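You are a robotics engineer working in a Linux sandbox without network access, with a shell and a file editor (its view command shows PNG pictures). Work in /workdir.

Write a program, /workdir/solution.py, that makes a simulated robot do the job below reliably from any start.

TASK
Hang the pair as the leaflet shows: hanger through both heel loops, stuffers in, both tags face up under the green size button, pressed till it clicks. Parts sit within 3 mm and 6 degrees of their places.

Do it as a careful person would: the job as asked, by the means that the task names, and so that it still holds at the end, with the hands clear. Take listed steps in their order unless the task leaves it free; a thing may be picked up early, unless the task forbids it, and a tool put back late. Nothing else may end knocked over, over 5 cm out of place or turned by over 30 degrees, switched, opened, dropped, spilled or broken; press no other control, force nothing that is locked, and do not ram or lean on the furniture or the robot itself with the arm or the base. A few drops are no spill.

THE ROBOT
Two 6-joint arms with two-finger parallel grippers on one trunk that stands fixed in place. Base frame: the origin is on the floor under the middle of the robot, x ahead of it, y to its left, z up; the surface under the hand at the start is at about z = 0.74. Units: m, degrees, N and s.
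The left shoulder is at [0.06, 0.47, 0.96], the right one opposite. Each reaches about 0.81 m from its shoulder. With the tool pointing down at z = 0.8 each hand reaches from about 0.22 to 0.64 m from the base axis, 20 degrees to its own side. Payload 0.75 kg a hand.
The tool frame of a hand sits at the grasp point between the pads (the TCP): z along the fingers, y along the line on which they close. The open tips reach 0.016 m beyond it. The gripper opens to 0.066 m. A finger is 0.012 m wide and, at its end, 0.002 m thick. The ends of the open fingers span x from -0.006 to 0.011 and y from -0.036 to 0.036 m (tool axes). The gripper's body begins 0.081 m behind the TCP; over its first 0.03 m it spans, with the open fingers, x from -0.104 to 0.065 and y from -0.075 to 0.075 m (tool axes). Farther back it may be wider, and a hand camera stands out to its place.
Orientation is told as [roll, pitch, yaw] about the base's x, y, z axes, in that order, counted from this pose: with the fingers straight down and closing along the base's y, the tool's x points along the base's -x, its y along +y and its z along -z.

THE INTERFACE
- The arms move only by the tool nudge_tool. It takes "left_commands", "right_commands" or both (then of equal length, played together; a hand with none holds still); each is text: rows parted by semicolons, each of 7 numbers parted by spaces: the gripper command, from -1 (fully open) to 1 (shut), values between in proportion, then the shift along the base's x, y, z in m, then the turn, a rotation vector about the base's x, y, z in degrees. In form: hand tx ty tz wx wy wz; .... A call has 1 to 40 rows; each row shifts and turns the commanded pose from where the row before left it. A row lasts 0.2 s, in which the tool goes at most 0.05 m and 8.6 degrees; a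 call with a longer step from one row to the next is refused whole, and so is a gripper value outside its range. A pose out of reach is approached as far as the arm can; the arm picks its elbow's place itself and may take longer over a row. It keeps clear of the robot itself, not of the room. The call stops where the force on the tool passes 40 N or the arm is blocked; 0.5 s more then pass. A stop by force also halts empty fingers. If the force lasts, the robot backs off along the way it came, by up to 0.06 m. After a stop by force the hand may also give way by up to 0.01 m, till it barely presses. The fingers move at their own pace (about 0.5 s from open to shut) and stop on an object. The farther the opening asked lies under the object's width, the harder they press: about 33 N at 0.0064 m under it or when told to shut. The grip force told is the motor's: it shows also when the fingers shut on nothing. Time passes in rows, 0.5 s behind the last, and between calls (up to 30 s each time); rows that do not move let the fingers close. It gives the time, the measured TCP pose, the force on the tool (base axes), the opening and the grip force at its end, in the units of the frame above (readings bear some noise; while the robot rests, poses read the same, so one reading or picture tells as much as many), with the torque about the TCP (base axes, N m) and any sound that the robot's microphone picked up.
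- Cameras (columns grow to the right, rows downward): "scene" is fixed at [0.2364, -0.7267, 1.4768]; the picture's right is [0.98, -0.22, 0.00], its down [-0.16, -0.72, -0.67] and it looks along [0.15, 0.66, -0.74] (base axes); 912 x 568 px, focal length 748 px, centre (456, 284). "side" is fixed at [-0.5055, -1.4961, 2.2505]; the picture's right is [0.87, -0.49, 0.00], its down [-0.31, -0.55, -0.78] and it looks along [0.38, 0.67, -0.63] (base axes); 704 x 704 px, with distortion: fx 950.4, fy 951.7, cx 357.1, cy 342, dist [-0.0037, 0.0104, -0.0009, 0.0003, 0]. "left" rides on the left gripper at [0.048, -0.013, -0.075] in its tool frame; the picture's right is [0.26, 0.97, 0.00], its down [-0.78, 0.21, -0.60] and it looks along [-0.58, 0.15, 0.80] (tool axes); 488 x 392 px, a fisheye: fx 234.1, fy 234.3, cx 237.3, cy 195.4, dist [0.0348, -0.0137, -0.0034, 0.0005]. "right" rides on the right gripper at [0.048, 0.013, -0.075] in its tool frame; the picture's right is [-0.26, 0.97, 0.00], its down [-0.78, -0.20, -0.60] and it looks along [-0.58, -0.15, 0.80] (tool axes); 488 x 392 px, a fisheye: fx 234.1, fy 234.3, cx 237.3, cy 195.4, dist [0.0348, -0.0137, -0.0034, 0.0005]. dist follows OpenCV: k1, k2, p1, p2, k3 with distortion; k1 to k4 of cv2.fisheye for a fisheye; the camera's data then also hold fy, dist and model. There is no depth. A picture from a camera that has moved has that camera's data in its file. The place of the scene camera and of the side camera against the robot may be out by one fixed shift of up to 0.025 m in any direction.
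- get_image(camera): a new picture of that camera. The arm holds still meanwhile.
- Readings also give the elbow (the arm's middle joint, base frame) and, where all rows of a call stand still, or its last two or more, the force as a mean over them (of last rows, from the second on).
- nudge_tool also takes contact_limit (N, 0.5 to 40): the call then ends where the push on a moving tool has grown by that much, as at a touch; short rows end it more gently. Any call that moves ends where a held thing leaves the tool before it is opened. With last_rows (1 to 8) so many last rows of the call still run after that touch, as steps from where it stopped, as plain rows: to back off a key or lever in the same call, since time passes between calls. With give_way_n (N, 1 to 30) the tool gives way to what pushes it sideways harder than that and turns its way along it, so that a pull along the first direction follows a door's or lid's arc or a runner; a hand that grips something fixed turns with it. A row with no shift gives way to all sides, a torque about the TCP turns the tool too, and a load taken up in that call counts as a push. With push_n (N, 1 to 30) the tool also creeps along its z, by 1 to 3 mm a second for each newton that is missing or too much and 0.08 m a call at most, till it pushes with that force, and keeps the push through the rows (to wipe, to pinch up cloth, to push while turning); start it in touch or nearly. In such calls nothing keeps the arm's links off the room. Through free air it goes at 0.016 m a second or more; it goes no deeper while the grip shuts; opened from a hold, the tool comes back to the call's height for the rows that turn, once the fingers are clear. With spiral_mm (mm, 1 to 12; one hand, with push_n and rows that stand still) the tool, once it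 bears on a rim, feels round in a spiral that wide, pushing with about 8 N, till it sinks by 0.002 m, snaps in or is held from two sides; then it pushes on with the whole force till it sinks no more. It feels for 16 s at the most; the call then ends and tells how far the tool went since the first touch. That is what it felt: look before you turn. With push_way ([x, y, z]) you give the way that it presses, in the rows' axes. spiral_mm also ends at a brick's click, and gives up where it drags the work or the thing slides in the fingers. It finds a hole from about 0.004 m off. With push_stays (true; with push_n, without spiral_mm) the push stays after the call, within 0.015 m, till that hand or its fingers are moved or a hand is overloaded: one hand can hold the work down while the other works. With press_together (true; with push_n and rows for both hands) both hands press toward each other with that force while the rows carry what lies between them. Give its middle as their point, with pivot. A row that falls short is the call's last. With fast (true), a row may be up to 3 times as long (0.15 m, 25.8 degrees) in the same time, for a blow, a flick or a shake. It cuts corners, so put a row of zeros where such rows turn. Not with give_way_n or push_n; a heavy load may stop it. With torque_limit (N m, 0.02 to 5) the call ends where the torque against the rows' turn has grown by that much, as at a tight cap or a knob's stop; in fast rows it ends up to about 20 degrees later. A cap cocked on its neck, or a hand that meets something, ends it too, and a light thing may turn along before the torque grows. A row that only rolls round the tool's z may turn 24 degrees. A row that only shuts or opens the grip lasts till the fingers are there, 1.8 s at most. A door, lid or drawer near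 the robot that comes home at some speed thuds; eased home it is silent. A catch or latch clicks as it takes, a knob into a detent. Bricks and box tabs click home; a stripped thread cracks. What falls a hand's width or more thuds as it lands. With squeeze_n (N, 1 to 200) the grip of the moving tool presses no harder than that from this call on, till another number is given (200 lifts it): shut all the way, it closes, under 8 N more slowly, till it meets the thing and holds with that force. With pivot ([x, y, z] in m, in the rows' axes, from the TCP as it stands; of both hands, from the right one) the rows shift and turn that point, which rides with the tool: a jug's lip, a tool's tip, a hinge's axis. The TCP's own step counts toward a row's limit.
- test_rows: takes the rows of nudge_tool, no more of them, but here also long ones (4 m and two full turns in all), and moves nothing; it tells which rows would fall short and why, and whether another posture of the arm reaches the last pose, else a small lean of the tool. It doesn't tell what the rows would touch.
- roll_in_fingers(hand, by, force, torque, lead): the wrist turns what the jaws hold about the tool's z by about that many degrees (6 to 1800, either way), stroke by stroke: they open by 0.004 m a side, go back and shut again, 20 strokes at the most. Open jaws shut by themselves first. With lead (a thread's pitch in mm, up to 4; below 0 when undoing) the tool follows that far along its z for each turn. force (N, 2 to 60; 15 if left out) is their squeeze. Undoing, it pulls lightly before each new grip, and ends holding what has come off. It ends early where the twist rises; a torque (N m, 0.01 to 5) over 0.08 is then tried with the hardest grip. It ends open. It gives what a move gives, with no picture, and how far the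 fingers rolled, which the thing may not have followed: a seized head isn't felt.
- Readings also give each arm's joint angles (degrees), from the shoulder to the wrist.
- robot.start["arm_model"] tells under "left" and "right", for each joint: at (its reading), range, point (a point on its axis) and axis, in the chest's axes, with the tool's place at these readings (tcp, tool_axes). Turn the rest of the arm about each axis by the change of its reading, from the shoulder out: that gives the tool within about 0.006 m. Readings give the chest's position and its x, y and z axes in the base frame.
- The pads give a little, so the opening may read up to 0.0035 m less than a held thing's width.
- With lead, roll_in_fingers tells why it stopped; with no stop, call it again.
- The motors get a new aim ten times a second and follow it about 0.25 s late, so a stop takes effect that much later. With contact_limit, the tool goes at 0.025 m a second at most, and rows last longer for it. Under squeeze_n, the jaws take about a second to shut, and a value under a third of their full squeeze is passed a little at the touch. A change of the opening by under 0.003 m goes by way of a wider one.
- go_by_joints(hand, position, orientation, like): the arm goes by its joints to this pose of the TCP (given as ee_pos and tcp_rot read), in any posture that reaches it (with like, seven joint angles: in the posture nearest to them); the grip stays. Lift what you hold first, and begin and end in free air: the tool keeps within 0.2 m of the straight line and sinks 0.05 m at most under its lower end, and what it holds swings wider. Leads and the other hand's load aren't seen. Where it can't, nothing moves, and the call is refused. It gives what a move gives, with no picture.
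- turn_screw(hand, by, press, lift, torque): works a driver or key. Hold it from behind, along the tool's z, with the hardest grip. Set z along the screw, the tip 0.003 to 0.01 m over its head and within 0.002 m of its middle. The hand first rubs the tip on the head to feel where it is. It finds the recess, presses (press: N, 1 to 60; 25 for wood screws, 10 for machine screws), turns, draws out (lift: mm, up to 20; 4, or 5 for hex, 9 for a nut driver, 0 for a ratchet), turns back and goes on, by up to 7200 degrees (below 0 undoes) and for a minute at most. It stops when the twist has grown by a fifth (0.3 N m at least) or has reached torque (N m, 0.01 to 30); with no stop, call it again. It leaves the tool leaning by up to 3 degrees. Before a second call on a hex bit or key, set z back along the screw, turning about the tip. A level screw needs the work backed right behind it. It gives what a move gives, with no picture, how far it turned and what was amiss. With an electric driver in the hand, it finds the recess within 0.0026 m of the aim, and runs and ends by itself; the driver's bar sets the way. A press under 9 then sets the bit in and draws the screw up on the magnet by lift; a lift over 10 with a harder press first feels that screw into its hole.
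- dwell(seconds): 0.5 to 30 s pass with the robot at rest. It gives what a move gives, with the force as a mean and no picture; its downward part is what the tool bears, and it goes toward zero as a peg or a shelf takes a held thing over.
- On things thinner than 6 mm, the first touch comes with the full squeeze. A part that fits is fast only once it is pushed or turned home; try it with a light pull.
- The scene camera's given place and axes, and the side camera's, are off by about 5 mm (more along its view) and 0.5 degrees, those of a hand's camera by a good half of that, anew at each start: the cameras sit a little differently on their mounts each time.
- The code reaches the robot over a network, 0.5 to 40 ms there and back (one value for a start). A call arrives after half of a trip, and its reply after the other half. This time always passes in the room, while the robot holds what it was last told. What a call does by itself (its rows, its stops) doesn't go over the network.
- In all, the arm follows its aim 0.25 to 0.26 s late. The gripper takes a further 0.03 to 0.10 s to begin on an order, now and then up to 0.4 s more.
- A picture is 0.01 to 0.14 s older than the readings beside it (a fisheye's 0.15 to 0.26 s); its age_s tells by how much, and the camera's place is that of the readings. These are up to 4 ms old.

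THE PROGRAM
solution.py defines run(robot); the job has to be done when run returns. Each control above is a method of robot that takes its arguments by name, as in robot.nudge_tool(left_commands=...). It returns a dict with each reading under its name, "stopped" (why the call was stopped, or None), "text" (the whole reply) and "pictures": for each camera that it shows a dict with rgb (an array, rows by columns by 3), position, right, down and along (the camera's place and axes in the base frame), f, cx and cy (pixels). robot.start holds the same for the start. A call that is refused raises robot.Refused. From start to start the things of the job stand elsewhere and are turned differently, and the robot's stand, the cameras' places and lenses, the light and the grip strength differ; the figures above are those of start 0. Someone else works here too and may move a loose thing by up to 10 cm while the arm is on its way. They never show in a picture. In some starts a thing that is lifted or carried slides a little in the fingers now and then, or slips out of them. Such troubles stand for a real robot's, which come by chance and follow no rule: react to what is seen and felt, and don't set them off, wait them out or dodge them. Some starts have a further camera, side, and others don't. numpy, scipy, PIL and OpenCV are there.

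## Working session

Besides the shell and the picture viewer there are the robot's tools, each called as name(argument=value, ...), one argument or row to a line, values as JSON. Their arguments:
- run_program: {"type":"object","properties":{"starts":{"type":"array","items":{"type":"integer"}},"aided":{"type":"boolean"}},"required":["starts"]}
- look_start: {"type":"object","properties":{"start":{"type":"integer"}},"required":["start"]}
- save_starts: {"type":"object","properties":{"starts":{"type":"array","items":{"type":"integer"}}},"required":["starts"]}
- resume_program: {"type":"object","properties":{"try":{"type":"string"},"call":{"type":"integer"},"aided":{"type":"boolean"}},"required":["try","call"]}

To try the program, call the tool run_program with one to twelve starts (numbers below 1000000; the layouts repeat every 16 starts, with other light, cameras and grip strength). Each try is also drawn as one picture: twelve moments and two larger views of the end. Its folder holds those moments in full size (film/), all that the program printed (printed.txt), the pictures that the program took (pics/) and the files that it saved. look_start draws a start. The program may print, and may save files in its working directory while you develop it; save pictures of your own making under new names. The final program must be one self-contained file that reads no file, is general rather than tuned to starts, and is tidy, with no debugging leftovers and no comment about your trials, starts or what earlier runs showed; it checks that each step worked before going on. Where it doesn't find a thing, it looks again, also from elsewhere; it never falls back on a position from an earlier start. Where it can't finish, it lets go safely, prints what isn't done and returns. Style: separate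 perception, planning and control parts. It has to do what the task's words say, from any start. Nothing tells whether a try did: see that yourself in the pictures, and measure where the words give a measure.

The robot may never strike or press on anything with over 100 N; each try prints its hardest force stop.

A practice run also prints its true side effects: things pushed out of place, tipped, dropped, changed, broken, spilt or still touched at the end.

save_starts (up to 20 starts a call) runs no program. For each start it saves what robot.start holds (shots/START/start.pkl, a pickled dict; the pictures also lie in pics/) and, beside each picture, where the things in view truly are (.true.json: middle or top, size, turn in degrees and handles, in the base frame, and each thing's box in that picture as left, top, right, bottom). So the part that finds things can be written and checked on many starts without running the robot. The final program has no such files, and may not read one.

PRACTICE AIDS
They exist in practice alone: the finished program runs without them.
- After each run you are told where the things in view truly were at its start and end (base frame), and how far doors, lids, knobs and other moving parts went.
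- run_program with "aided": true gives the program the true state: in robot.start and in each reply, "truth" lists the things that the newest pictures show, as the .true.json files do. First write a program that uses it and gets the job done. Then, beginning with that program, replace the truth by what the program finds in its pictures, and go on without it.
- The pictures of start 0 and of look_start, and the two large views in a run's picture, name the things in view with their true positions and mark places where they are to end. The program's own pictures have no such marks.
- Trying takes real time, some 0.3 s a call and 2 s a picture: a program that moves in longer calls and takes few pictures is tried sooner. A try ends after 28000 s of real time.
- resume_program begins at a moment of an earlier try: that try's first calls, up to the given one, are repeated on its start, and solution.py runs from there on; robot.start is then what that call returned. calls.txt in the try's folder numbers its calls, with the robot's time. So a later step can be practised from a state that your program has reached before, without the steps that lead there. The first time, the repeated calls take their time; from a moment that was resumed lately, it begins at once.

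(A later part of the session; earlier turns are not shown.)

```bash
cd /workdir && cat src/25_parts.py src/45_detect.py
```

```text
# ======================================================================================
# Models: the parts (millimetres)
# ======================================================================================

def finger_mesh(side, material, grow=0.0):
    """One finger in the tool frame, with its tip at y = 0."""
    sections = [(15.0, -1.4, 8.7, 0.0, 1.4), (-38.3, -20.7, 19.2, 5.4, 24.8),
                (-46.1, -23.5, 26.2, 6.2, 26.3), (-50.2, -25.0, 27.5, 6.6, 26.3),
                (-58.6, -28.1, 24.0, 7.4, 26.3)]
    rings = [level([(back - grow, side * (inner - grow)), (front + grow, side * (inner - grow)),
                    (front + grow, side * (outer + grow)), (back - grow, side * (outer + grow))], z)
             for z, back, front, inner, outer in sections]
    rings[0][:, 2] += grow
    return Mesh([loft(rings, material), box(-24, 26, side * 3, side * 26, -90, -53, "unknown")])


def hand_mesh():
    """The gripper's rail, its rear housing, the camera and the wrist, in the tool frame."""
    return Mesh([box(-36, 26, -76, 76, -108, -81, "unknown"), box(-116, -36, -28, 28, -140, -90, "unknown"),
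                 box(26, 66, -25, 25, -102, -72, "unknown"), box(-45, 38, -38, 38, -235, -104, "unknown")])


def jig_mesh():
    """Origin on the table under the middle of the pins, x toward the shoes."""
    base = [(-92, -60), (-2.4, -60), (-2.4, 60), (-92, 60)]
    lofts = [loft([level(base, 0), level(base, 5.3)], ["unknown", "table", "metal"]),
             box(-71.6, -12.6, -19.4, 19.4, 5.3, 62, "blue"),
             box(-82, 6.7, -24, 24, 62, 70, "white")]
    for side in (-1, 1):
        lofts += [box(-41, -15.3, side * 24.2, side * 50, 62, 74, "white"),
                  turned(0, side * 13, [(2.6, 70.01), (2.6, 78), (1.2, 81)], "steel", 10)]
    return Mesh(lofts)


def hanger_mesh():
    """Origin under the plate between its holes, x toward the bar."""
    plate = np.array([(17, 0), (17, 13), (17, 22.1), (8, 22.1), (3, 22.1), (-6, 22.1), (-9.3, 17.4),
                      (-12.7, 12.8), (-16, 8.1), (-16, 0), (-3.5, 0), (3.5, 0)])
    hole = np.roll(oval(0, 13, 3.15, size=12), 1, axis=0)
    hook = [(-56 - 13 * math.sin(a), 13 * math.cos(a) - 13) for a in np.linspace(0, math.pi, 9)]
    lofts = [prism(mirrored([(-16, 8.1), (-38, 8.1), (-44, 2.5)]), 0, 4, "black"),
             tube([(18, -60, 2), (18, 60, 2)], 1.9, "black"),
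             tube(level([(-43, 0)] + hook + [(-50.2, -26)], 2), 1.9, "black", size=6),
             turned(-28.1, 0, [(3.4, 4), (3.4, 14.4), (1.6, 18)], "black", 10)]
    for side in (-1, 1):
        lofts += [pierced(plate * (1, side), hole * (1, side), 0, 4, "black"),
                  turned(18, side * 60, [(1.9, 0.7), (1.9, 6.2)], "black", 8)]
    return Mesh(lofts)


def tag_mesh(material):
    """Origin under the hole, the tail toward -x."""
    outline = mirrored([(9.2, 4), (9.2, 17.8), (7, 20), (0, 20), (-12, 20), (-46.7, 20), (-48.9, 17.8)])
    lofts = [pierced(outline, oval(0, 0, 4.3, size=14), 0, 1, material)]
    if material == "kraft":
        lofts.append(prism(oval(-24.8, 0, 13.3, size=20), 1, 1.05, "print"))
    else:
        lofts.append(box(-31, -21, -13.5, 13.5, 1, 1.05, "steel"))
    return Mesh(lofts)


def rest_mesh():
    """The board with the pedestals of the tags and the hanger."""
    return Mesh([box(-39.8, 39.8, -130, 130, 0, 7.7, "wood"), box(-20, 20, -45, -25, 7.7, 22, "wood"),
                 box(-20, 20, -110, -90, 7.7, 22, "wood"), box(-36, 30, 57, 73, 7.7, 22, "wood")])


def button_mesh(side, top):
    """Origin under the middle, where the hole is."""
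    return Mesh([turned(0, 0, [(3.4, 0), (9.3, 0), (9.3, 15.4), (8.5, 16)], ["bore", top, side, top, top])])


def stuffer_mesh():
    """Origin under the middle, x along the longer width."""
    profile = [(3.5, 0), (0, 4.2), (0, 57), (1.3, 61.3), (4.9, 64)]
    return Mesh([loft([level(oval(0, 0, 19.8 - inset, 15.4 - inset, 2.38, 20), z)
                       for inset, z in profile], "pulp")])


# The left shoe's skin: rings from the sole up over the collar and down to the insole.  A row
# holds a ring's Fourier terms: x in cos 0..3, sin 1..2; y in sin 1..4, cos 0..2; z in cos 0..4.
SHOE_X = [(88.5, 83.1, 1.4, -1.5, -0.5, -0.3), (86.7, 84.0, 1.7, 1.0, -1.3, -0.1),
          (88.3, 82.4, -0.2, 0.3, -0.6, 0.1), (86.2, 77.9, -0.3, 2.1, -1.1, 0.3),
          (69.3, 67.1, 2.4, -1.7, -0.5, 0.3), (57.2, 48.0, -1.1, 0.6, 0.4, -0.1),
          (47.2, 38.0, 0.6, -2.0, 0.0, -0.4), (44.4, 37.1, -0.8, -1.6, -0.9, -0.3),
          (42.7, 34.4, 0.8, -1.1, 0.2, -0.2), (44.9, 30.0, 2.3, 0.9, 0.1, 0.3),
          (48.0, 31.5, 0.0, -1.5, 0.0, 0.0)]
SHOE_Y = [(32.7, 6.1, 5.7, -1.6, -1.0, 0.7, 0.8), (38.3, 2.5, 7.1, -1.7, 0.2, -0.4, -1.2),
          (36.1, 2.0, 6.6, -2.2, 0.3, -0.6, -1.1), (34.9, 1.1, 5.0, -2.9, 0.0, -0.3, -1.6),
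          (34.1, 3.5, 5.7, 1.0, 0.3, 0.2, -1.1), (29.8, 2.1, 7.9, 0.8, 0.1, -0.1, -0.2),
          (28.1, -0.7, 0.8, -0.6, 0.2, 0.2, 0.2), (28.5, 0.5, 1.1, 0.2, -0.1, 0.3, -0.1),
          (23.3, 1.4, 1.1, 0.2, -0.1, -0.2, 0.3), (21.2, 0.9, 2.2, 0.4, -0.3, 0.0, -0.2),
          (21.6, 0.0, 2.4, 0.0, 0.0, 0.0, 0.0)]
SHOE_Z = [(3.2, 4.6, 1.6, 0.2, 0.2), (5.7, 2.3, 2.9, 1.8, 1.0), (19.5, -2.5, 3.1, 1.2, 0.1),
          (30.2, -3.0, 7.8, -2.8, -2.7), (39.4, 2.1, 3.7, 0.0, 0.4), (60.8, -1.6, -2.0, -2.4, 0.8),
          (66.6, 5.0, 7.2, -1.3, -2.0), (68.5, 6.9, 9.5, 1.0, -1.7), (73.7, 3.7, 7.1, 1.4, -1.3),
          (69.6, 4.3, 8.1, 0.9, -0.7), (20.0, 0.0, 0.0, 0.0, 0.0)]
SHOE_LOOP = [(4.9, 43.6), (4.1, 60.6), (-3.5, 67.6), (-6.4, 70.4), (-7.1, 77.0), (-2.6, 82.2),
             (3.4, 81.6), (6.6, 77.4), (7.7, 69.6), (8.4, 58.1)]
SHOE_STRAP = [(93.0, -30.5, 35.2), (92.6, -30.6, 60.3), (93.7, -18.1, 73.2), (96.6, 0.9, 75.1),
              (94.2, 20.6, 71.5), (91.6, 32.2, 59.2), (91.9, 34.9, 37.1)]


def shoe_mesh(side):
    """Origin on the table under the heel loop, x toward the toe; side is 1 for the left shoe."""
    size = 28
    angles = np.outer(np.arange(5), np.arange(size)) * 2 * math.pi / size
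    cos, sin = np.cos(angles), np.sin(angles)
    rings = np.stack([SHOE_X @ np.r_[cos[:4], sin[1:3]], side * (SHOE_Y @ np.r_[sin[1:], cos[:3]]),
                      SHOE_Z @ cos], axis=-1)

    def heel(width, rear, front, border=1):
        return [rear if k < width else "unknown" if k < width + border else front
                for k in np.abs(np.arange(size) + 0.5 - size / 2)]

    collar = heel(10, "purple", "cloth")
    skin = loft(rings, ["unknown", "sole", "sole", heel(4, "purple", "cloth", 3), "cloth", "cloth", "cloth",
                        collar, collar, collar, heel(10, "lining", "unknown"), "lining"])
    path = np.array(SHOE_LOOP)
    out = unit(np.gradient(path, axis=0)) @ [[0, 0.5], [-0.5, 0]]
    loop = loft([[(a[0], -4.8, a[1]), (a[0], 4.8, a[1]), (b[0], 4.8, b[1]), (b[0], -4.8, b[1])]
                 for a, b in zip(path + out, path - out)], "cloth")
    path = np.array(SHOE_STRAP) * (1, side, 1)
    out = unit((path - (0, 0, 30)) * (0, 1, 1))
    half = 9 * ((1, 0, 0) - 0.38 * out * np.maximum(out[:, 2:], 0.3))
    strap = loft(np.stack([path - half, path + half, path + half - 5 * out, path - half - 5 * out], 1), "cloth")
    return Mesh([skin, loop, strap])


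@dataclass(eq=False)
class Kind:
    """A sort of thing: its shape, the materials to look for, the turn after which it looks the
    same, how far the shape may be off the real one, how high its axis is if it lies on its side, and
    how much less well than others it stands out from the table."""
    name: str
    mesh: Mesh
    colours: tuple
    period: float = 2 * math.pi
    roughness: float = 0.25 * MM
    lying_height: float = 0.0
    faintness: float = 0.0
    skin: np.ndarray = field(init=False)
    hull: np.ndarray = field(init=False)

    def __post_init__(self):
        self.skin = self.mesh.surface(1.5 * MM)
        self.hull = self.mesh.surface(max(4 * MM, self.mesh.radius / 12))

    def wears(self, labels):
        """Which of these materials are its colours."""
        return np.isin(labels, [MATERIAL[colour] for colour in self.colours])

    def stances(self):
        """The poses in which it rests on a level surface, each with the turn that leaves its outline alike."""
        lying = frame(self.lying_height * UP, rot_x(math.pi / 2)), math.pi
        return [(np.eye(4), self.period)] + [lying] * (self.lying_height > 0)

    def reversal(self):
        """The half turn about its middle that swaps its head and its foot."""
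        return frame(2 * self.mesh.centre[2] * UP, rot_y(math.pi))


ROUND = 1e-6
JIG = Kind("jig", jig_mesh(), ("blue", "white", "metal"), roughness=0.35 * MM)
REST = Kind("rest", rest_mesh(), ("wood", "kraft"), roughness=0.5 * MM)
HANGER = Kind("hanger", hanger_mesh(), ("black",))
KRAFT_TAG = Kind("kraft tag", tag_mesh("kraft"), ("kraft",))
BARCODE_TAG = Kind("barcode tag", tag_mesh("white"), ("white",))
LEFT_SHOE, RIGHT_SHOE = (Kind(name, shoe_mesh(side), ("cloth", "purple", "lining"), roughness=0.5 * MM, faintness=0.08)
                         for name, side in (("left shoe", 1), ("right shoe", -1)))
STUFFER = Kind("stuffer", stuffer_mesh(), ("pulp",), period=math.pi, lying_height=15.4 * MM)
BUTTON = Kind("green button", button_mesh("green", "lit green"), ("green", "lit green"), period=ROUND,
              lying_height=9.3 * MM, faintness=0.11)
OTHER_BUTTONS = [Kind(colour + " button", button_mesh(colour, colour), (colour,), period=ROUND)
                 for colour in ("yellow", "red")]
SHOES, TAGS = (LEFT_SHOE, RIGHT_SHOE), (KRAFT_TAG, BARCODE_TAG)

FINGERS = [finger_mesh(side, "black") for side in (-1, 1)]
FINGER_MASKS = [finger_mesh(side, "unknown", grow=0.5) for side in (-1, 1)]
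HAND = hand_mesh()
# The rail of the fingers, which covers the foot of the hand camera's picture.
RAIL_MASK = Mesh([box(-40, -34, -300, 300, -110, -56.5, "unknown")])

# The robot's own deck, which overhangs the table.
DECK_EDGE, DECK_TOP = 0.18, 0.835
DECK = Mesh([box(-200, DECK_EDGE / MM, -600, 600, 785, DECK_TOP / MM, "unknown")])


def place(x, y, z, yaw=0):
    """A level pose given in millimetres and degrees."""
    return flat(x * MM, y * MM, z * MM, yaw * DEG)


# Where the rest offers its parts.
ON_REST = {HANGER: place(17.1, 65, 22), KRAFT_TAG: place(20, -35.3, 22), BARCODE_TAG: place(20, -100.3, 22)}


# ======================================================================================
# Perception: finding things by their colours
# ======================================================================================

class Grid:
    """Square cells over the part of the table that the arms reach."""

    LOW, HIGH = np.array([0.1, -0.8]), np.array([0.9, 0.8])

    def __init__(self, cell):
        self.cell = cell
        self.shape = tuple(np.round((self.HIGH - self.LOW) / cell).astype(int))

    def centres(self, z):
        return level(self.LOW + (np.argwhere(np.ones(self.shape)) + 0.5) * self.cell, z)

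    def index(self, points):
        cells = np.clip(((points[..., :2] - self.LOW) / self.cell).astype(int), 0, np.array(self.shape) - 1)
        return cells[..., 0], cells[..., 1]


SEARCH_GRID, FINE_GRID = Grid(4 * MM), Grid(2 * MM)


def height_map(bodies):
    """The top of bodies, given as (kind, pose), over the fine grid; zero where there is none."""
    heights = np.zeros(FINE_GRID.shape, np.float32)
    for kind, pose in bodies:
        points = apply(pose, kind.skin)
        np.maximum.at(heights, FINE_GRID.index(points), np.float32(points[:, 2]))
    return heights


def label_materials(view, camera):
    """The likeliest material of each pixel, with the colours taken relative to the table's;
    'unknown' where a body of the view covers it."""
    picture = view.picture
    rows, columns = np.mgrid[1:picture.height:3, 1:picture.width:3]
    pixels = np.c_[columns.ravel(), rows.ravel()]
    rays = picture.rays(pixels)
    depth, material = cast(rays, view.bodies, view.ground)
    covered = (material != MATERIAL["table"]) | ~picture.shows(pixels, 0)
    hits = apply(camera, rays * depth[:, None])
    ahead = ~covered & (np.abs(hits[:, 0] - 0.5) < 0.3) & (np.abs(hits[:, 1]) < 0.6)
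    table = PALETTE_FEATURES[MATERIAL["table"]]
    sample = np.vstack([picture.features[rows, columns].reshape(-1, 3)[ahead], table])
    greenest = sample[sample[:, 1] <= np.percentile(sample[:, 1], 35)]
    shade = np.float32([0.55, 1, 1])
    features = (picture.features - np.median(greenest, axis=0) + table).reshape(-1, 3) * shade
    palette = PALETTE_FEATURES[:MATERIAL["unknown"]] * shade
    closeness = features @ palette.T - 0.5 * np.sum(palette ** 2, axis=1)
    labels = np.uint8(np.argmax(closeness, axis=1).reshape(picture.height, picture.width))
    covered = cv2.resize(np.float32(covered.reshape(rows.shape)), labels.shape[::-1])
    labels[covered > 0] = MATERIAL["unknown"]
    return labels


def labels_at(picture, labels, points):
    """The labels of a picture at points in its camera's frame."""
    pixels = picture.project(points)
    shown = picture.shows(pixels) & (points[:, 2] > 0.03)
    found = np.full(len(points), MATERIAL["unknown"], np.uint8)
    found[shown] = labels[tuple(np.int32(pixels[shown, ::-1] + 0.5).T)]
    return found


def seen_from_above(picture, camera, labels, z):
    """The labels of a picture laid on the level plane at that height."""
    return labels_at(picture, labels, apply(inverse(camera), SEARCH_GRID.centres(z))).reshape(SEARCH_GRID.shape)


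def colour_spots(picture, camera, labels, kind, area):
    """Places in an area of the grid where a patch of the kind's colours and size stands out, the
    plainest first."""
    size = np.ptp(kind.mesh.vertices, axis=0)
    laid = seen_from_above(picture, camera, labels, TABLE_Z + 0.6 * size[2])
    mask = np.float32(kind.wears(laid))
    blur = 0.4 * math.sqrt(size[0] * size[1]) / SEARCH_GRID.cell
    response = cv2.GaussianBlur(mask, (0, 0), blur) - cv2.GaussianBlur(mask, (0, 0), 2.5 * blur)
    peaks = area & (response == cv2.dilate(response, np.ones((int(3 * blur) | 1,) * 2))) & (response > 0.08)
    spots = SEARCH_GRID.centres(TABLE_Z)[peaks.ravel()]
    spots = spots[np.argsort(-response[peaks])]
    return spots[(spots[:, 0] > DECK_EDGE) & (spots[:, 0] < 0.8)]


def poses_at(spot, mesh, stance, period):
    """A mesh in a stance with its middle over a spot, turned in steps small enough for a fit."""
    turns = math.ceil(period * mesh.radius / max(min(0.025, 0.6 * mesh.radius), 0.2 * mesh.radius))
    centred = flat(*-apply(stance, mesh.centre)[:2]) @ stance
    return [flat(*spot[:2], TABLE_Z, yaw) @ centred for yaw in np.arange(turns) * period / turns]


def lowered(kind, pose, heights):
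    """The pose in which a part comes to rest on a height map, if it only sinks and tips."""
    points, middle = apply(pose, kind.hull), apply(pose, kind.mesh.centre)
    lifts = np.maximum(heights[FINE_GRID.index(points)], TABLE_Z) - points[:, 2]
    planes = ConvexHull(np.c_[(points - middle)[:, :2], lifts]).equations
    planes = planes[planes[:, 2] > 0.01]
    *normal, offset = planes[np.argmax(planes[:, 3] / planes[:, 2])]
    return frame(middle - UP * offset / normal[2], rot(np.cross(UP, normal))) @ frame(-middle) @ pose


def landings(kind, spot, heights):
    """Poses near a spot in which a part may lie on top of other things, or lean on them."""
    steps = np.linspace(-0.1, 0.1, 9 if kind.mesh.radius > 0.05 else 13)
    level_poses = [pose for shift in itertools.product(steps, steps) for stance in kind.stances()
                   for pose in poses_at(spot[:2] + shift, kind.mesh, *stance)]
    rested = [(pose, lowered(kind, pose, heights)) for pose in level_poses]
    return [rest for pose, rest in rested if np.abs(rest - pose).max() > 2 * MM and tilt_of(rest @ inverse(pose)) < 0.7]


def fit_near(view, camera, mesh, roughness, poses, sigma):
    """The best fit of a mesh that lies near one of these poses, by deviations in the room's axes."""
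    fits = [EdgeFit(view, mesh, inverse(camera) @ pose, spread_about(frame(mesh.centre, pose[:3, :3].T), sigma),
                    roughness).search() for pose in poses]
    fits.sort(key=lambda fit: -fit.merit)
    return max((fit.refine() for fit in fits[:4 + len(fits) // 12]), key=lambda fit: fit.merit)


class TableMap:
    """Which cells of the table have been seen bare, and for each viewpoint which lay behind
    something strange."""

    TALLEST = 0.3

    def __init__(self):
        self.bare = np.zeros(SEARCH_GRID.shape, bool)
        self.plain = np.ones(SEARCH_GRID.shape, bool)
        self.strange = []

    def add(self, picture, camera, labels):
        laid = seen_from_above(picture, camera, labels, TABLE_Z)
        bare = np.isin(laid, [MATERIAL[name] for name in ("table", "green", "lit green")])
        self.bare |= cv2.erode(np.uint8(bare), np.ones((3, 3))) > 0
        self.strange.append((camera[:3, 3], np.uint8(~bare & (laid != MATERIAL["unknown"]))))
        self._mark_plain()

    def explain(self, points):
        """What lay behind a known body, given by its points, is strange no more."""
        for eye, cells in self.strange:
            shadow = eye + (points - eye) * (eye[2] - TABLE_Z) / np.maximum(eye[2] - points[:, 2:], 0.01)
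            outline = cv2.convexHull(np.c_[SEARCH_GRID.index(shadow)[::-1]].astype(np.int32))
            cv2.fillConvexPoly(cells, outline, 0)
            cv2.polylines(cells, [outline], True, 0, 3)
        self._mark_plain()

    def _mark_plain(self):
        self.plain = (cv2.dilate(np.uint8(self.support()), np.ones((11, 11))) > 0) & (self.heights() == TABLE_Z)

    def support(self):
        """The cells that belong to the table's top."""
        if not self.bare.any():
            return self.bare
        _, patches, stats, _ = cv2.connectedComponentsWithStats(np.uint8(self.bare))
        cells = np.argwhere(patches == 1 + np.argmax(stats[1:, cv2.CC_STAT_AREA]))
        return cv2.fillConvexPoly(np.zeros(self.bare.shape, np.uint8), cv2.convexHull(cells[:, ::-1]), 1) > 0

    def heights(self):
        """A cautious height for whatever else stands on the table or behind it."""
        beyond_edge = np.maximum.accumulate(self.support(), axis=0)
        strange = np.any([cells for _, cells in self.strange], axis=0)
        blocked = cv2.morphologyEx(np.uint8(strange & ~self.bare & beyond_edge), cv2.MORPH_OPEN, np.ones((5, 5)))
        _, patches, stats, _ = cv2.connectedComponentsWithStats(blocked)
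        tall = np.minimum(self.TALLEST, 2 * SEARCH_GRID.cell * np.sqrt(stats[:, cv2.CC_STAT_AREA]))
        return TABLE_Z + np.where(patches > 0, tall[patches], 0)
```

```bash
cd /workdir/dev && python mv.py 032_start52:91o 032_start52:93o 032_start52:101o 031_start40:124o 031_start40:126o 031_start40:128o 2>&1 | tail -20; cat mv.py
```

```text
# mv.py RUN:PIC[o] ... raw (or overlay) pictures in a sheet
from cmp import *
ims=[]; W,H=610,490
for a in sys.argv[1:]:
    run,i=a.split(':'); sc,d,pic=restore(run,int(i.rstrip('o'))); s=min(W/pic.width,H/pic.height)
    im=overlay(sc,d['camera'],s) if i.endswith('o') else cv2.resize(pic.rgb,None,fx=s,fy=s,interpolation=cv2.INTER_CUBIC)
    c=np.zeros((H,W,3),np.uint8); c[:im.shape[0],:im.shape[1]]=im[:H,:W]; cv2.putText(c,a[-12:],(5,20),0,.6,(255,255,255),2); ims.append(c)
n=min(3,len(ims)) if len(ims)!=4 else 2
while len(ims)%n: ims.append(0*ims[0])
cv2.imwrite('/workdir/v/o.png',np.vstack([np.hstack(ims[k:k+n]) for k in range(0,len(ims),n)])[...,::-1])
```

View /workdir/v/o.png

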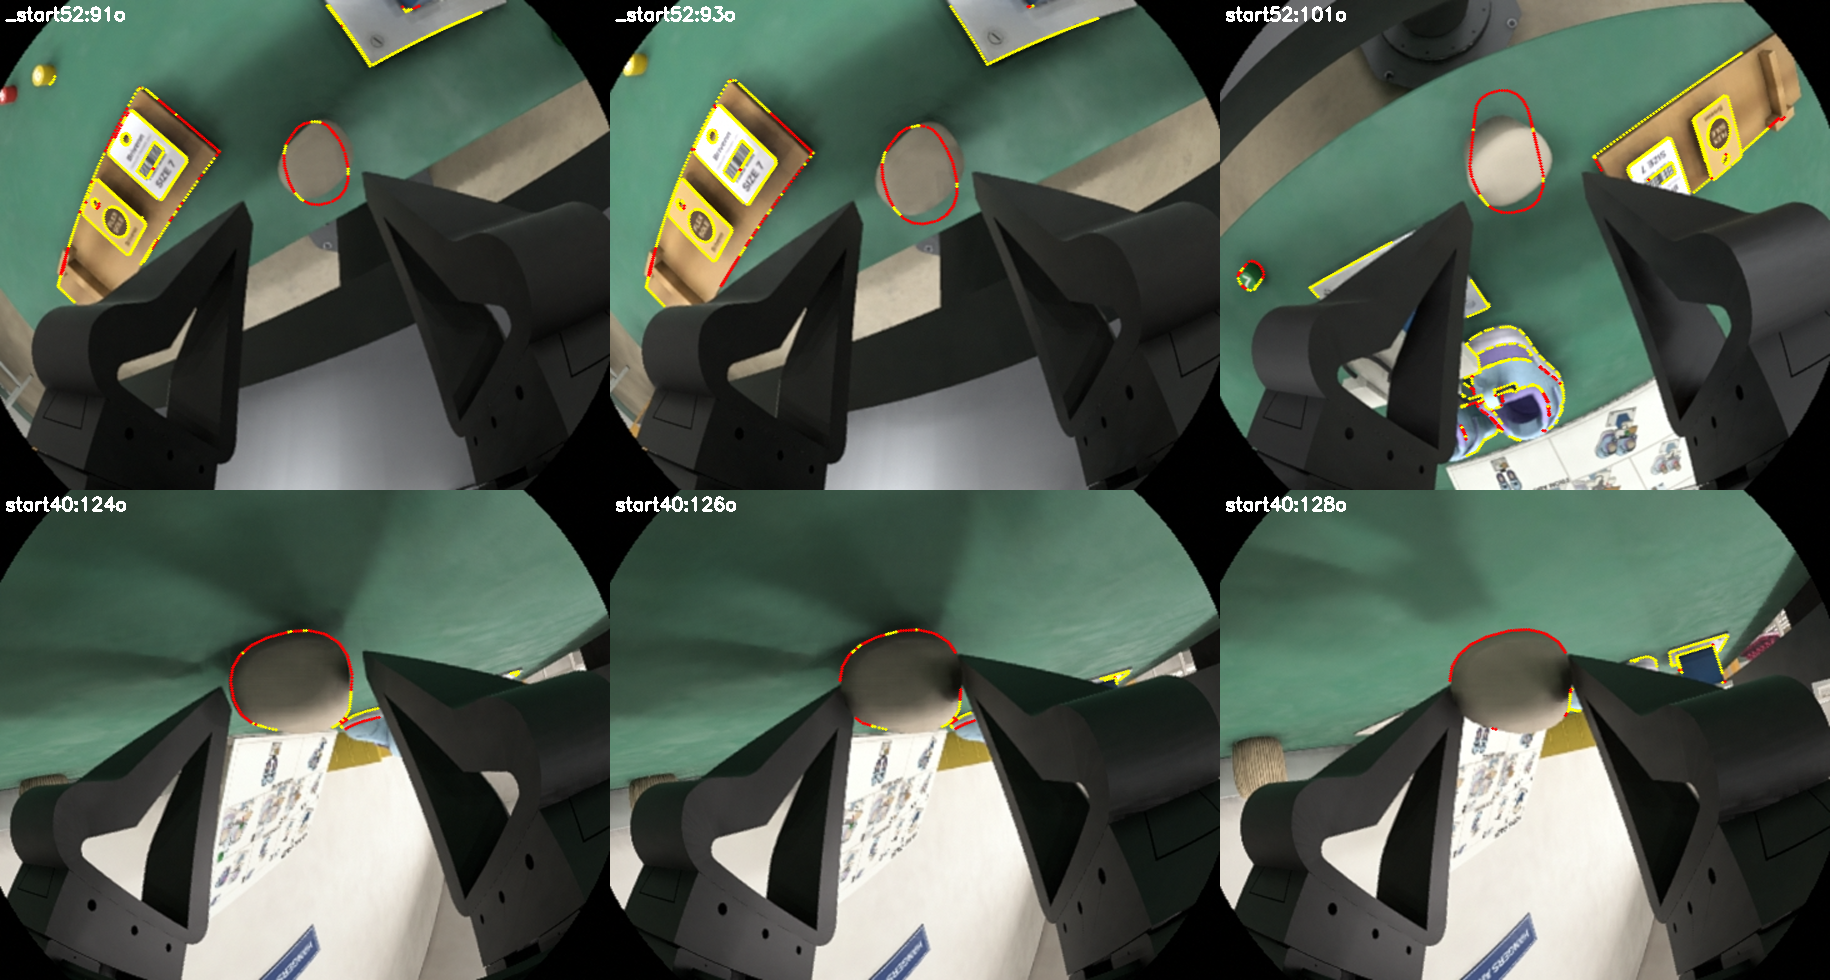

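```bash
cd /workdir && cat src/40_belief.py | sed -n 95,202p; cat dev/lg.sh; grep -n "pic 8[6-9]\|pic 9[0-9]\|pic 10[0-9]" runs/032_start52/log.txt | head -5; head -c 600 runs/032_start52/log.txt
```

```text
        self.parent = parent


class Joints(Frame):
    """The tool's pose by the joint readings and the estimated offsets of the joints."""

    def __init__(self, belief, linkage, readings):
        super().__init__(belief, None, np.array([1.0, 1.2, 1.5, 3.0, 3.0, 3.0]) * DEG)
        self.linkage, self.readings, self.offsets = linkage, readings, np.zeros(6)

    @property
    def pose(self):
        return self.linkage.forward(self.readings + self.offsets)

    def correct(self, error):
        self.offsets = self.offsets + error

    def rows(self):
        rows = np.zeros((6, len(self.belief.covariance)))
        rows[:, self.slots] = (np.kron(np.eye(2), self.pose[:3, :3].T)
                               @ self.linkage.jacobian(self.readings + self.offsets))
        return rows


class Tool(Frame):
    """A hand's true pose: that of its joints, and a small error that changes with the posture."""

    SIGMA = sigmas(1.6, 0.45)

    def __init__(self, belief, hand, reply):
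        self.hand, self.linkage = hand, Linkage(hand)
        self.joints = Joints(belief, self.linkage, self.linkage.solve(read_pose(reply, hand)))
        super().__init__(belief, np.eye(4), self.SIGMA, self.joints)
        self.gap = reply[hand + "_finger_gap"]
        self.camera = Frame(belief, camera_mount(hand), sigmas(3.0, 0.25), self)
        self.finger_looks = self.finger_fits = 0

    def read(self, pose):
        """Takes a new reading of the tool's pose."""
        readings = self.linkage.solve(pose)
        keep = math.exp(-np.linalg.norm(readings - self.joints.readings) / (60 * DEG))
        self.joints.readings = readings
        self.local = frame(keep * self.local[:3, 3], rot(keep * rotvec(self.local[:3, :3])))
        self.belief.fade(self.slots, keep, self.SIGMA * math.sqrt(1 - keep * keep))

    def readings_for(self, poses):
        """What the joints will read when the tool truly is at these poses."""
        return self.linkage.solve(poses @ inverse(self.local)) - self.joints.offsets

    def pose_at(self, readings):
        return self.linkage.forward(readings + self.joints.offsets) @ self.local

    def fingers(self, meshes):
        """The fingers as bodies in the tool frame."""
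        return [(mesh, frame((0, side * self.gap / 2, 0))) for mesh, side in zip(meshes, (-1, 1))]


class Thing(Frame):
    """A part in the room.  It is `found` while the pictures bear its pose out; once lost, it is
    first looked for at its `leads`, each a parent and a pose on it, and then `sought` all over.
    After a fall it `may_be_reversed`, head for foot.  A shoe's `leftness` is the evidence on its side."""

    def __init__(self, belief, kind):
        super().__init__(belief, np.eye(4), np.zeros(6))
        self.kind, self.found, self.leftness = kind, False, 0.0
        self.leads, self.sought, self.may_be_reversed = [], False, False

    @property
    def name(self):
        return self.kind.name

    @property
    def held(self):
        return isinstance(self.parent, Tool)

    @property
    def has_toppled(self):
        return tilt_of(self.pose) > 55 * DEG

    @property
    def middle(self):
        return apply(self.pose, self.kind.mesh.centre)

    def leeway(self):
        """The covariance of what may happen to it between two looks: a slide or a push."""
        if self.held:
            return spread_about(inverse(self.local) @ frame(FINGERTIP), sigmas((3, 0.8, 3), (2, 5, 2)))
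        return self.level_spread(sigmas((5, 5, 0.5), (0.8, 0.8, 6)))

    def level_spread(self, sigma):
        """The covariance of deviations that are told about its middle in the room's axes."""
        return spread_about(frame(self.kind.mesh.centre, self.pose[:3, :3].T), sigma)

    def jolted(self):
        """Leads for a thing that may have been jolted: in its place, higher up, or tipped some way."""
        middle = frame(self.kind.mesh.centre)
        tips = [middle @ frame((0, 0, 0), rot(18 * DEG * np.array(axis))) @ inverse(middle)
                for axis in ((0, 0, 0), (1, 0, 0), (-1, 0, 0), (0, 1, 0), (0, -1, 0))]
        return [(self.parent, self.local)] + [(self.parent, raised(self.local @ tip, 8 * MM)) for tip in tips]

    def settle(self, parent, stance):
        """The thing has been let go, and lies on its parent as high and as tilted as the stance."""
        self.attach(parent)
        self.local = settled(self.local, stance @ flat(0, 0, 0, yaw_of(inverse(stance) @ self.local)))
        rocking = 1.5 if self.kind is STUFFER else 0.5
        self.loosen(self.level_spread(sigmas((0.7, 0.7, 0.3), (rocking, rocking, 1))))


#!/bin/bash
# lg.sh run t0 t1
awk -v a=$2 -v b=$3 '$1+0>=a && $1+0<=b' /workdir/runs/$1/log.txt | sed 's/ dq .* el / el /; s/  */ /g; s/\[ /[/g' | cut -c1-${W:-170}
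271: 388.0   pic 86 call 207 right 0.6s *rig:0.35/222/0 han:0.57/89/0 lef:0.55/93/1 stu:0.57/144/6
275: 390.4   pic 87 call 209 right 0.8s *rig:0.34/222/0 han:0.58/117/1 jig:-0.17/12/0! lef:0.54/121/1 stu:0.58/134/4
282: 396.8   pic 88 call 214 right 0.6s *rig:0.35/232/0 han:0.63/114/1 jig:0.28/19/1 lef:0.54/136/1 stu:0.58/128/5
286: 401.2   pic 89 call 217 right 0.2s han:0.54/152/2 jig:0.45/41/1 lef:0.44/260/2 stu:0.63/101/2 *rig:0.48/260/3
288: 401.2   pic 90 call 218 scene 0.3s res:0.54/182/1 lef:0.58/228/1 jig:0.69/250/1 rig:0.54/125/2 han:0.66/160/0 stu:0.43/54/1 kra:0.47/78/0 bar:0.62/97/0 stu:0.59/60/0 gre:0.55/23/0
   0.0   discover jig ['scene', 'side', 'left', 'right'] True [ 387. -149.  740.] -0 tilt 0
   0.0   discover rest ['scene', 'side', 'left', 'right'] True [307. 171. 740.] 14 tilt 0
   0.0   discover left shoe ['scene', 'side', 'left', 'right'] True [ 362. -482.  740.] -106 tilt 0
   0.0   discover right shoe ['scene', 'side', 'left', 'right'] True [427. -27. 740.] -29 tilt 0
   0.0   discover stuffer ['scene', 'side', 'left', 'right'] True [257. -24. 740.] -8 tilt 0
   0.0   discover stuffer ['scene', 'side', 'left', 'right'] True [ 419. -298.  740.] 13 tilt 0
   0.0   discover green button [
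```

```bash
cd /workdir && cat src/30_camera.py | sed -n 1,336p
```

```text
# ======================================================================================
# Perception: pictures and the edges of models in them
# ======================================================================================

def shade_features(rgb):
    """Log brightness (weighted down, as shading changes it) and two log colour ratios."""
    logs = np.log(np.asarray(rgb, np.float32) + 14)
    return logs @ np.float32([[0.13, 0.71, -0.41], [0.19, -0.71, -0.41], [0.07, 0.0, 0.82]])


PALETTE_FEATURES = shade_features(list(PALETTE.values()))
# Where the table lies in shadow, the green button stands out from it by brightness more than by hue.
LIT_OR_SHADED = np.array([PALETTE_FEATURES,
                          PALETTE_FEATURES + np.outer(["green" in name for name in PALETTE], (0.25, 0, 0))])


class Picture:
    """An image with its lens model; points are given in the camera's frame."""

    def __init__(self, data):
        self.rgb = np.ascontiguousarray(data["rgb"])
        self.smooth = cv2.GaussianBlur(self.rgb.astype(np.float32), (0, 0), 0.6)
        self.features = shade_features(self.smooth)
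        self.coarse_features = cv2.pyrDown(self.features)
        self.height, self.width = self.rgb.shape[:2]
        self.focal = np.array([data["f"], data.get("fy", data["f"])])
        self.centre = np.array([data["cx"], data["cy"]])
        self.fisheye = data.get("model") == "fisheye"
        self.dist = np.array(data.get("dist", np.zeros(5)), float)
        axes = np.array([data["right"], data["down"], data["along"]], float).T
        self.told_pose = frame(data["position"], orthonormal(axes))
        # From close by, a button's side looks as light as its top.
        self.looks = np.arange(len(MATERIAL))
        self.looks[MATERIAL["green"]] = MATERIAL["lit green" if self.fisheye else "green"]

    def _bend(self, angle):
        k, square = self.dist, angle * angle
        return 1 + square * (k[0] + square * (k[1] + square * (k[2] + square * k[3])))

    def _distort(self, plane):
        (x, y), k = plane.T, self.dist
        square = x * x + y * y
        gain = 1 + square * (k[0] + square * (k[1] + square * k[4]))
        return np.c_[x * gain + 2 * k[2] * x * y + k[3] * (square + 2 * x * x),
                     y * gain + k[2] * (square + 2 * y * y) + 2 * k[3] * x * y]

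    def project(self, points):
        if self.fisheye:
            radius = np.hypot(points[:, 0], points[:, 1]) + 1e-12
            angle = np.minimum(np.arctan2(radius, points[:, 2]), 1.5)
            plane = points[:, :2] * (angle * self._bend(angle) / radius)[:, None]
        else:
            plane = points[:, :2] / np.maximum(points[:, 2:], 1e-3)
            plane = self._distort(np.clip(plane, -1.5, 1.5))
        return plane * self.focal + self.centre

    def rays(self, pixels):
        bent = (np.asarray(pixels, float) - self.centre) / self.focal
        if self.fisheye:
            radius = np.hypot(bent[:, 0], bent[:, 1]) + 1e-12
            angle = radius
            for _ in range(4):
                angle = radius / self._bend(angle)
            return np.c_[bent * (np.sin(angle) / radius)[:, None], np.cos(angle)]
        plane = bent
        for _ in range(3):
            plane = plane + bent - self._distort(plane)
        return unit(np.c_[plane, np.ones(len(plane))])

    def shows(self, pixels, margin=4):
        inside = np.all((pixels > margin) & (pixels < (self.width - margin, self.height - margin)), 1)
        if self.fisheye:
            inside &= np.linalg.norm(pixels - self.centre, axis=1) < 1.03 * self.focal[0] - margin
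        return inside

    def colours(self, pixels):
        """Colours at a 2-D array of pixel places."""
        return cv2.remap(self.smooth, np.float32(pixels), None, cv2.INTER_LINEAR,
                         borderMode=cv2.BORDER_REPLICATE)


def cast(rays, bodies, ground):
    """Depth and material that rays from the camera meet.  Bodies are (mesh, pose) in the
    camera's frame, ground is the pose of the table's plane."""
    slope = rays @ ground[:3, 2]
    depth = np.where(slope < -0.05, (ground[:3, 3] @ ground[:3, 2]) / np.minimum(slope, -0.05), 9.0)
    material = np.where(depth < 9.0, MATERIAL["table"], MATERIAL["unknown"])
    for mesh, pose in bodies:
        centre = apply(pose, mesh.centre)
        near = np.flatnonzero(centre @ centre - np.maximum(rays @ centre, 0) ** 2 < mesh.radius ** 2)
        eye = inverse(pose)[:3, 3]
        heights = mesh.normals @ eye - mesh.offsets
        front = np.flatnonzero(heights > 1e-7)
        if not len(near) or not len(front):
            continue
        corners = (mesh.vertices - eye)[mesh.faces[front]]
        walls = np.float32(unit(np.cross(np.roll(corners, -1, axis=1), corners)).transpose(1, 2, 0))
        for chunk in np.array_split(near, 1 + len(near) * len(front) // 60000):
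            local = np.float32(rays[chunk] @ pose[:3, :3])
            inside = np.minimum(np.minimum(local @ walls[0], local @ walls[1]), local @ walls[2])
            ray, face = np.divmod(np.flatnonzero(inside > -1e-7), len(front))
            face = front[face]
            reach = heights[face] / np.maximum(-np.sum(local[ray] * mesh.normals[face], 1), 1e-9)
            order = np.argsort(-reach)
            ray, face, reach = chunk[ray[order]], face[order], reach[order]
            closer = reach < depth[ray]
            depth[ray[closer]] = reach[closer]
            material[ray[closer]] = mesh.materials[face[closer]]
    return depth, material


class Outline:
    """Points along the edges of one body that should show as a change of material."""

    def __init__(self, view, mesh, pose, spacing=2.0, most=260):
        picture, bodies = view.picture, view.bodies + [(mesh, pose)]
        front = mesh.normals @ inverse(pose)[:3, 3] > mesh.offsets
        one, other = front[mesh.edge_faces.T]
        edges = mesh.edges[(one != other) | (mesh.marked & one)]
        ends = apply(pose, mesh.vertices)[edges]
        lengths = np.linalg.norm(np.diff(unit(ends), axis=1)[:, 0], axis=1) * picture.focal[0]
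        run = np.cumsum(lengths)
        marks = np.arange(0.3, run[-1], max(spacing, run[-1] / (4 * most)))
        index = np.searchsorted(run, marks)
        share = (1 - (run[index] - marks) / lengths[index])[:, None]
        points = ends[index, 0] * (1 - share) + ends[index, 1] * share
        pixels = picture.project(points)
        keep = np.flatnonzero(picture.shows(pixels))
        along = unit(ends[index, 1] - ends[index, 0])
        normals = unit(picture.project(points + 1e-4 * along) - pixels) @ [[0, 1], [-1, 0]]
        depth, _ = cast(unit(points[keep]), bodies, view.ground)
        keep = keep[depth > np.linalg.norm(points[keep], axis=1) - 0.7 * MM]
        sides = np.vstack([pixels[keep] - 1.3 * normals[keep], pixels[keep] + 1.3 * normals[keep]])
        pairs = view.materials(picture.rays(sides), bodies).reshape(2, -1).T
        useful = np.flatnonzero((pairs[:, 0] != pairs[:, 1]) & np.all(pairs != MATERIAL["unknown"], 1))
        if len(useful) > most:
            useful = useful[np.linspace(0, len(useful) - 1, most).astype(int)]
        keep = keep[useful]
        self.picture, self.pairs = picture, pairs[useful]
        self.points = apply(inverse(pose), points[keep])
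        self.pixels, self.normals = pixels[keep], normals[keep]
        self.offsets = self.strengths = None

    def __len__(self):
        return len(self.points)

    def scan(self, reach):
        """Finds, across each edge, how well every place matches the expected contrast."""
        steps = np.arange(-reach - 2, reach + 3)
        lines = self.pixels[:, None] + steps[:, None] * self.normals[:, None]
        along = 0.8 * (self.normals @ [[0, 1], [-1, 0]])[:, None]
        colours = (self.picture.colours(lines - along) + self.picture.colours(lines + along)) / 2
        features = shade_features(colours)
        change = features[:, 2:] - features[:, :-2]
        expected = (LIT_OR_SHADED[:, self.pairs[:, 1]] - LIT_OR_SHADED[:, self.pairs[:, 0]])[:, :, None]
        match = np.maximum(np.sum(change * unit(expected), axis=3), 0)
        agreement = match / (np.linalg.norm(change, axis=2) + 1e-6)
        quality = np.max(agreement ** 2 * np.tanh(match / (0.03 + 0.25 * np.linalg.norm(expected, axis=3))), axis=0)
        slope = np.linalg.norm(colours[:, 2:] - colours[:, :-2], axis=2)
        before, peak, after = slope[:, :-2], slope[:, 1:-1], slope[:, 2:]
        crest = (peak >= before) & (peak > after)
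        self.offsets = steps[2:-2] + np.where(
            crest, 0.5 * (after - before) / np.maximum(2 * peak - before - after, 1e-6), 0)
        self.strengths = quality[:, 1:-1] * crest
        return self

    def moved(self, pose):
        """How far each point has gone across its edge with the body at this pose."""
        return np.sum((self.picture.project(apply(pose, self.points)) - self.pixels) * self.normals, 1)

    def matches(self, pose, width):
        """Misfit in pixels of each point to its likeliest edge, and the weight of that."""
        gaps = self.offsets - self.moved(pose)[:, None]
        weights = self.strengths * np.exp(-0.5 * (gaps / width) ** 2)
        best = np.argmax(weights, axis=1)[:, None]
        return np.take_along_axis(gaps, best, 1)[:, 0], np.take_along_axis(weights, best, 1)[:, 0]

    def gradient(self, pose):
        """Pixels across each edge for a twist of the body in its own frame."""
        points = apply(pose, self.points)
        base = self.picture.project(points)
        across = np.array([np.sum((self.picture.project(points + 1e-5 * axis) - base) * self.normals, 1)
                           for axis in pose[:3, :3].T]).T / 1e-5
        return np.c_[across, np.cross(self.points, across)]

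    def shift_scores(self, reach, coarse=1):
        """Mean edge match of the outline for every shift up to reach steps of coarse pixels."""
        features = self.picture.coarse_features if coarse > 1 else self.picture.features
        size = (2 * reach + 1, 2 * reach + 1)
        total = np.zeros(size, np.float32)
        chosen = np.linspace(0, len(self) - 1, min(len(self), 110)).astype(int)
        for pixel, normal, pair in zip(self.pixels[chosen] / coarse, self.normals[chosen], self.pairs[chosen]):
            a, b = (cv2.getRectSubPix(features, size, tuple(map(float, pixel + s * normal)))
                    for s in (-1.3, 1.3))
            expected = PALETTE_FEATURES[pair[1]] - PALETTE_FEATURES[pair[0]]
            contrast = math.sqrt(expected @ expected)
            change = b - a
            match = np.maximum(change.reshape(-1, 3) @ (expected / contrast), 0).reshape(size)
            agreement = match * match / (np.einsum("ijk,ijk->ij", change, change) + 1e-9)
            total += agreement * np.tanh(match / (0.04 + 0.3 * contrast))
        return total / len(chosen)


GOOD_MATCH, SURE_MATCH = 0.27, 0.45


@dataclass
class View:
    """A picture and what is expected in it, in the camera's frame.  If given, `is_plain` tells of
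    points in the table's plane whether bare table shows there."""
    picture: Picture
    ground: np.ndarray
    bodies: list
    is_plain: object = None

    def materials(self, rays, bodies):
        depth, materials = cast(rays, bodies, self.ground)
        if self.is_plain:
            materials[(materials == MATERIAL["table"]) & ~self.is_plain(rays * depth[:, None])] = MATERIAL["unknown"]
        return self.picture.looks[materials]

    def outline(self, mesh, pose):
        return Outline(self, mesh, pose)


class EdgeFit:
    """The pose of a mesh that best matches a picture, given the covariance `spread` of a guess.

    `information` and `pull` are the picture's evidence on the twist from the guess, `score` is
    the mean match of the `count` visible edge points, `surprise` the twist's squared distance."""

    FEWEST = 14

    def __init__(self, view, mesh, guess, spread, roughness, start=np.zeros(6)):
        self.view, self.mesh, self.guess, self.spread = view, mesh, guess, spread
        self.twist, self.score, self.surprise = start, 0.0, 0.0
        self.information, self.pull = np.zeros((6, 6)), np.zeros(6)
        self.pixel = np.linalg.norm(apply(guess, mesh.centre)) / view.picture.focal[0]
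        self.slack = roughness / self.pixel
        self.outline = view.outline(mesh, self.pose)
        self.width, self.other_starts = 1.0, []

    @property
    def pose(self):
        return self.guess @ frame(self.twist[:3], rot(self.twist[3:]))

    @property
    def count(self):
        return len(self.outline)

    @property
    def merit(self):
        """The score, less what few points may score by chance."""
        return self.score - 0.6 / math.sqrt(self.count + 1)

    def _blurs(self, spread):
        """The main twists of a covariance, and how many pixels the edges move with each."""
        values, vectors = np.linalg.eigh(spread)
        root = vectors * np.sqrt(np.maximum(values, 0))
        _, pixels, ways = np.linalg.svd(self.outline.gradient(self.pose) @ root, full_matrices=False)
        return ways @ root.T, pixels / math.sqrt(self.count)

    def search(self):
        """Slides the outline over the picture to where it matches best, and notes from where
        else to start for the twists that no sliding makes up for."""
        if self.count < self.FEWEST:
            return self
        self.width = np.linalg.norm(self._blurs(self.spread)[1])
        if self.width < 1.5:
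            return self
        middle = self.outline.points.mean(axis=0)
        pixels = self.view.picture.project(apply(self.pose, middle + 1e-5 * np.eye(4, 3, -1)))
        slope = (pixels[1:] - pixels[0]).T / 1e-5 @ lever(middle)[:3]
        scatter = slope @ self.spread @ slope.T + np.eye(2)
        gain = self.spread @ slope.T @ np.linalg.inv(scatter)
        twists, blurs = self._blurs(self.spread - gain @ slope @ self.spread)
        self.width = np.linalg.norm(blurs)
        self.other_starts = [times * twist for times in (1.2, -1.2, 2.4, -2.4)
                             for twist, blur in zip(twists[:2], blurs) if abs(times) * blur > 3.5]
        reach = 3 * math.sqrt(np.linalg.eigvalsh(scatter)[1])
        coarse = 2 if reach > 14 and self.mesh.radius / self.pixel > 28 else 1
        reach = int(min(reach / coarse + 1, 45))
        scores = cv2.GaussianBlur(self.outline.shift_scores(reach, coarse), (0, 0),
                                  float(np.clip(0.4 * self.width / coarse, 0.5, 2.0)))
        shifts = coarse * (np.argwhere(np.ones_like(scores))[:, ::-1] - reach)
        merit = scores.ravel() * np.exp(-0.02 * np.sum((shifts @ np.linalg.inv(scatter)) * shifts, axis=1))
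        self.twist, self.score = self.twist + gain @ shifts[np.argmax(merit)], merit.max()
        return self

    def refine(self):
        """Draws the edges onto those of the picture, with an ever narrower window."""
        narrowest = max(1.0, self.slack)
        width = float(np.clip(1.3 * self.width, 1.6 * narrowest, 8.0))
        while self.count >= self.FEWEST:
            if np.abs(self.outline.moved(self.pose)).mean() > 1.5:
                self.outline = self.view.outline(self.mesh, self.pose)
                if self.count < self.FEWEST:
                    break
            self.outline.scan(int(2 * width + 3))
            for _ in range(2):
                self._step(width)
            if width == narrowest:
                self.score = self.outline.matches(self.pose, width)[1].mean()
                self.surprise = self.twist @ np.linalg.solve(self.spread, self.twist)
                return self
            width = max(narrowest, width / 1.5)
        self.score = 0.0
        return self

    def _step(self, width):
        """One Gauss-Newton step.  Each kind of edge may be biased, as blur and glare shift it."""
        gaps, weights = self.outline.matches(self.pose, width)
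        gradient = self.outline.gradient(self.pose)
        low, high = self.outline.pairs.T
        kinds = np.minimum(low, high) * len(MATERIAL) + np.maximum(low, high)
        biases = (kinds[:, None] == np.unique(kinds)) * np.sign(high - low)[:, None]
        columns = np.c_[gradient, biases * math.hypot(0.25, 0.5 * self.slack)]
        weighted = columns.T * (weights / (0.8 * width) ** 2)
        normal, pull = weighted @ columns, weighted @ (gaps + gradient @ self.twist)
        hidden = normal[:6, 6:] @ np.linalg.inv(normal[6:, 6:] + np.eye(len(pull) - 6))
        self.information = normal[:6, :6] - hidden @ normal[6:, :6]
        self.pull = pull[:6] - hidden @ pull[6:]
        self.twist = self.spread @ np.linalg.solve(np.eye(6) + self.information @ self.spread, self.pull)


def best_fit(view, mesh, guess, spread, roughness):
    """Fits from further starts until one fit is sure."""
    best = EdgeFit(view, mesh, guess, spread, roughness).search().refine()
    for start in list(best.other_starts):
        if best.merit > SURE_MATCH:
            break
        fit = EdgeFit(view, mesh, guess, spread, roughness, start).search().refine()
        best = max(best, fit, key=lambda one: one.merit - 0.003 * one.surprise)
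    return best
```

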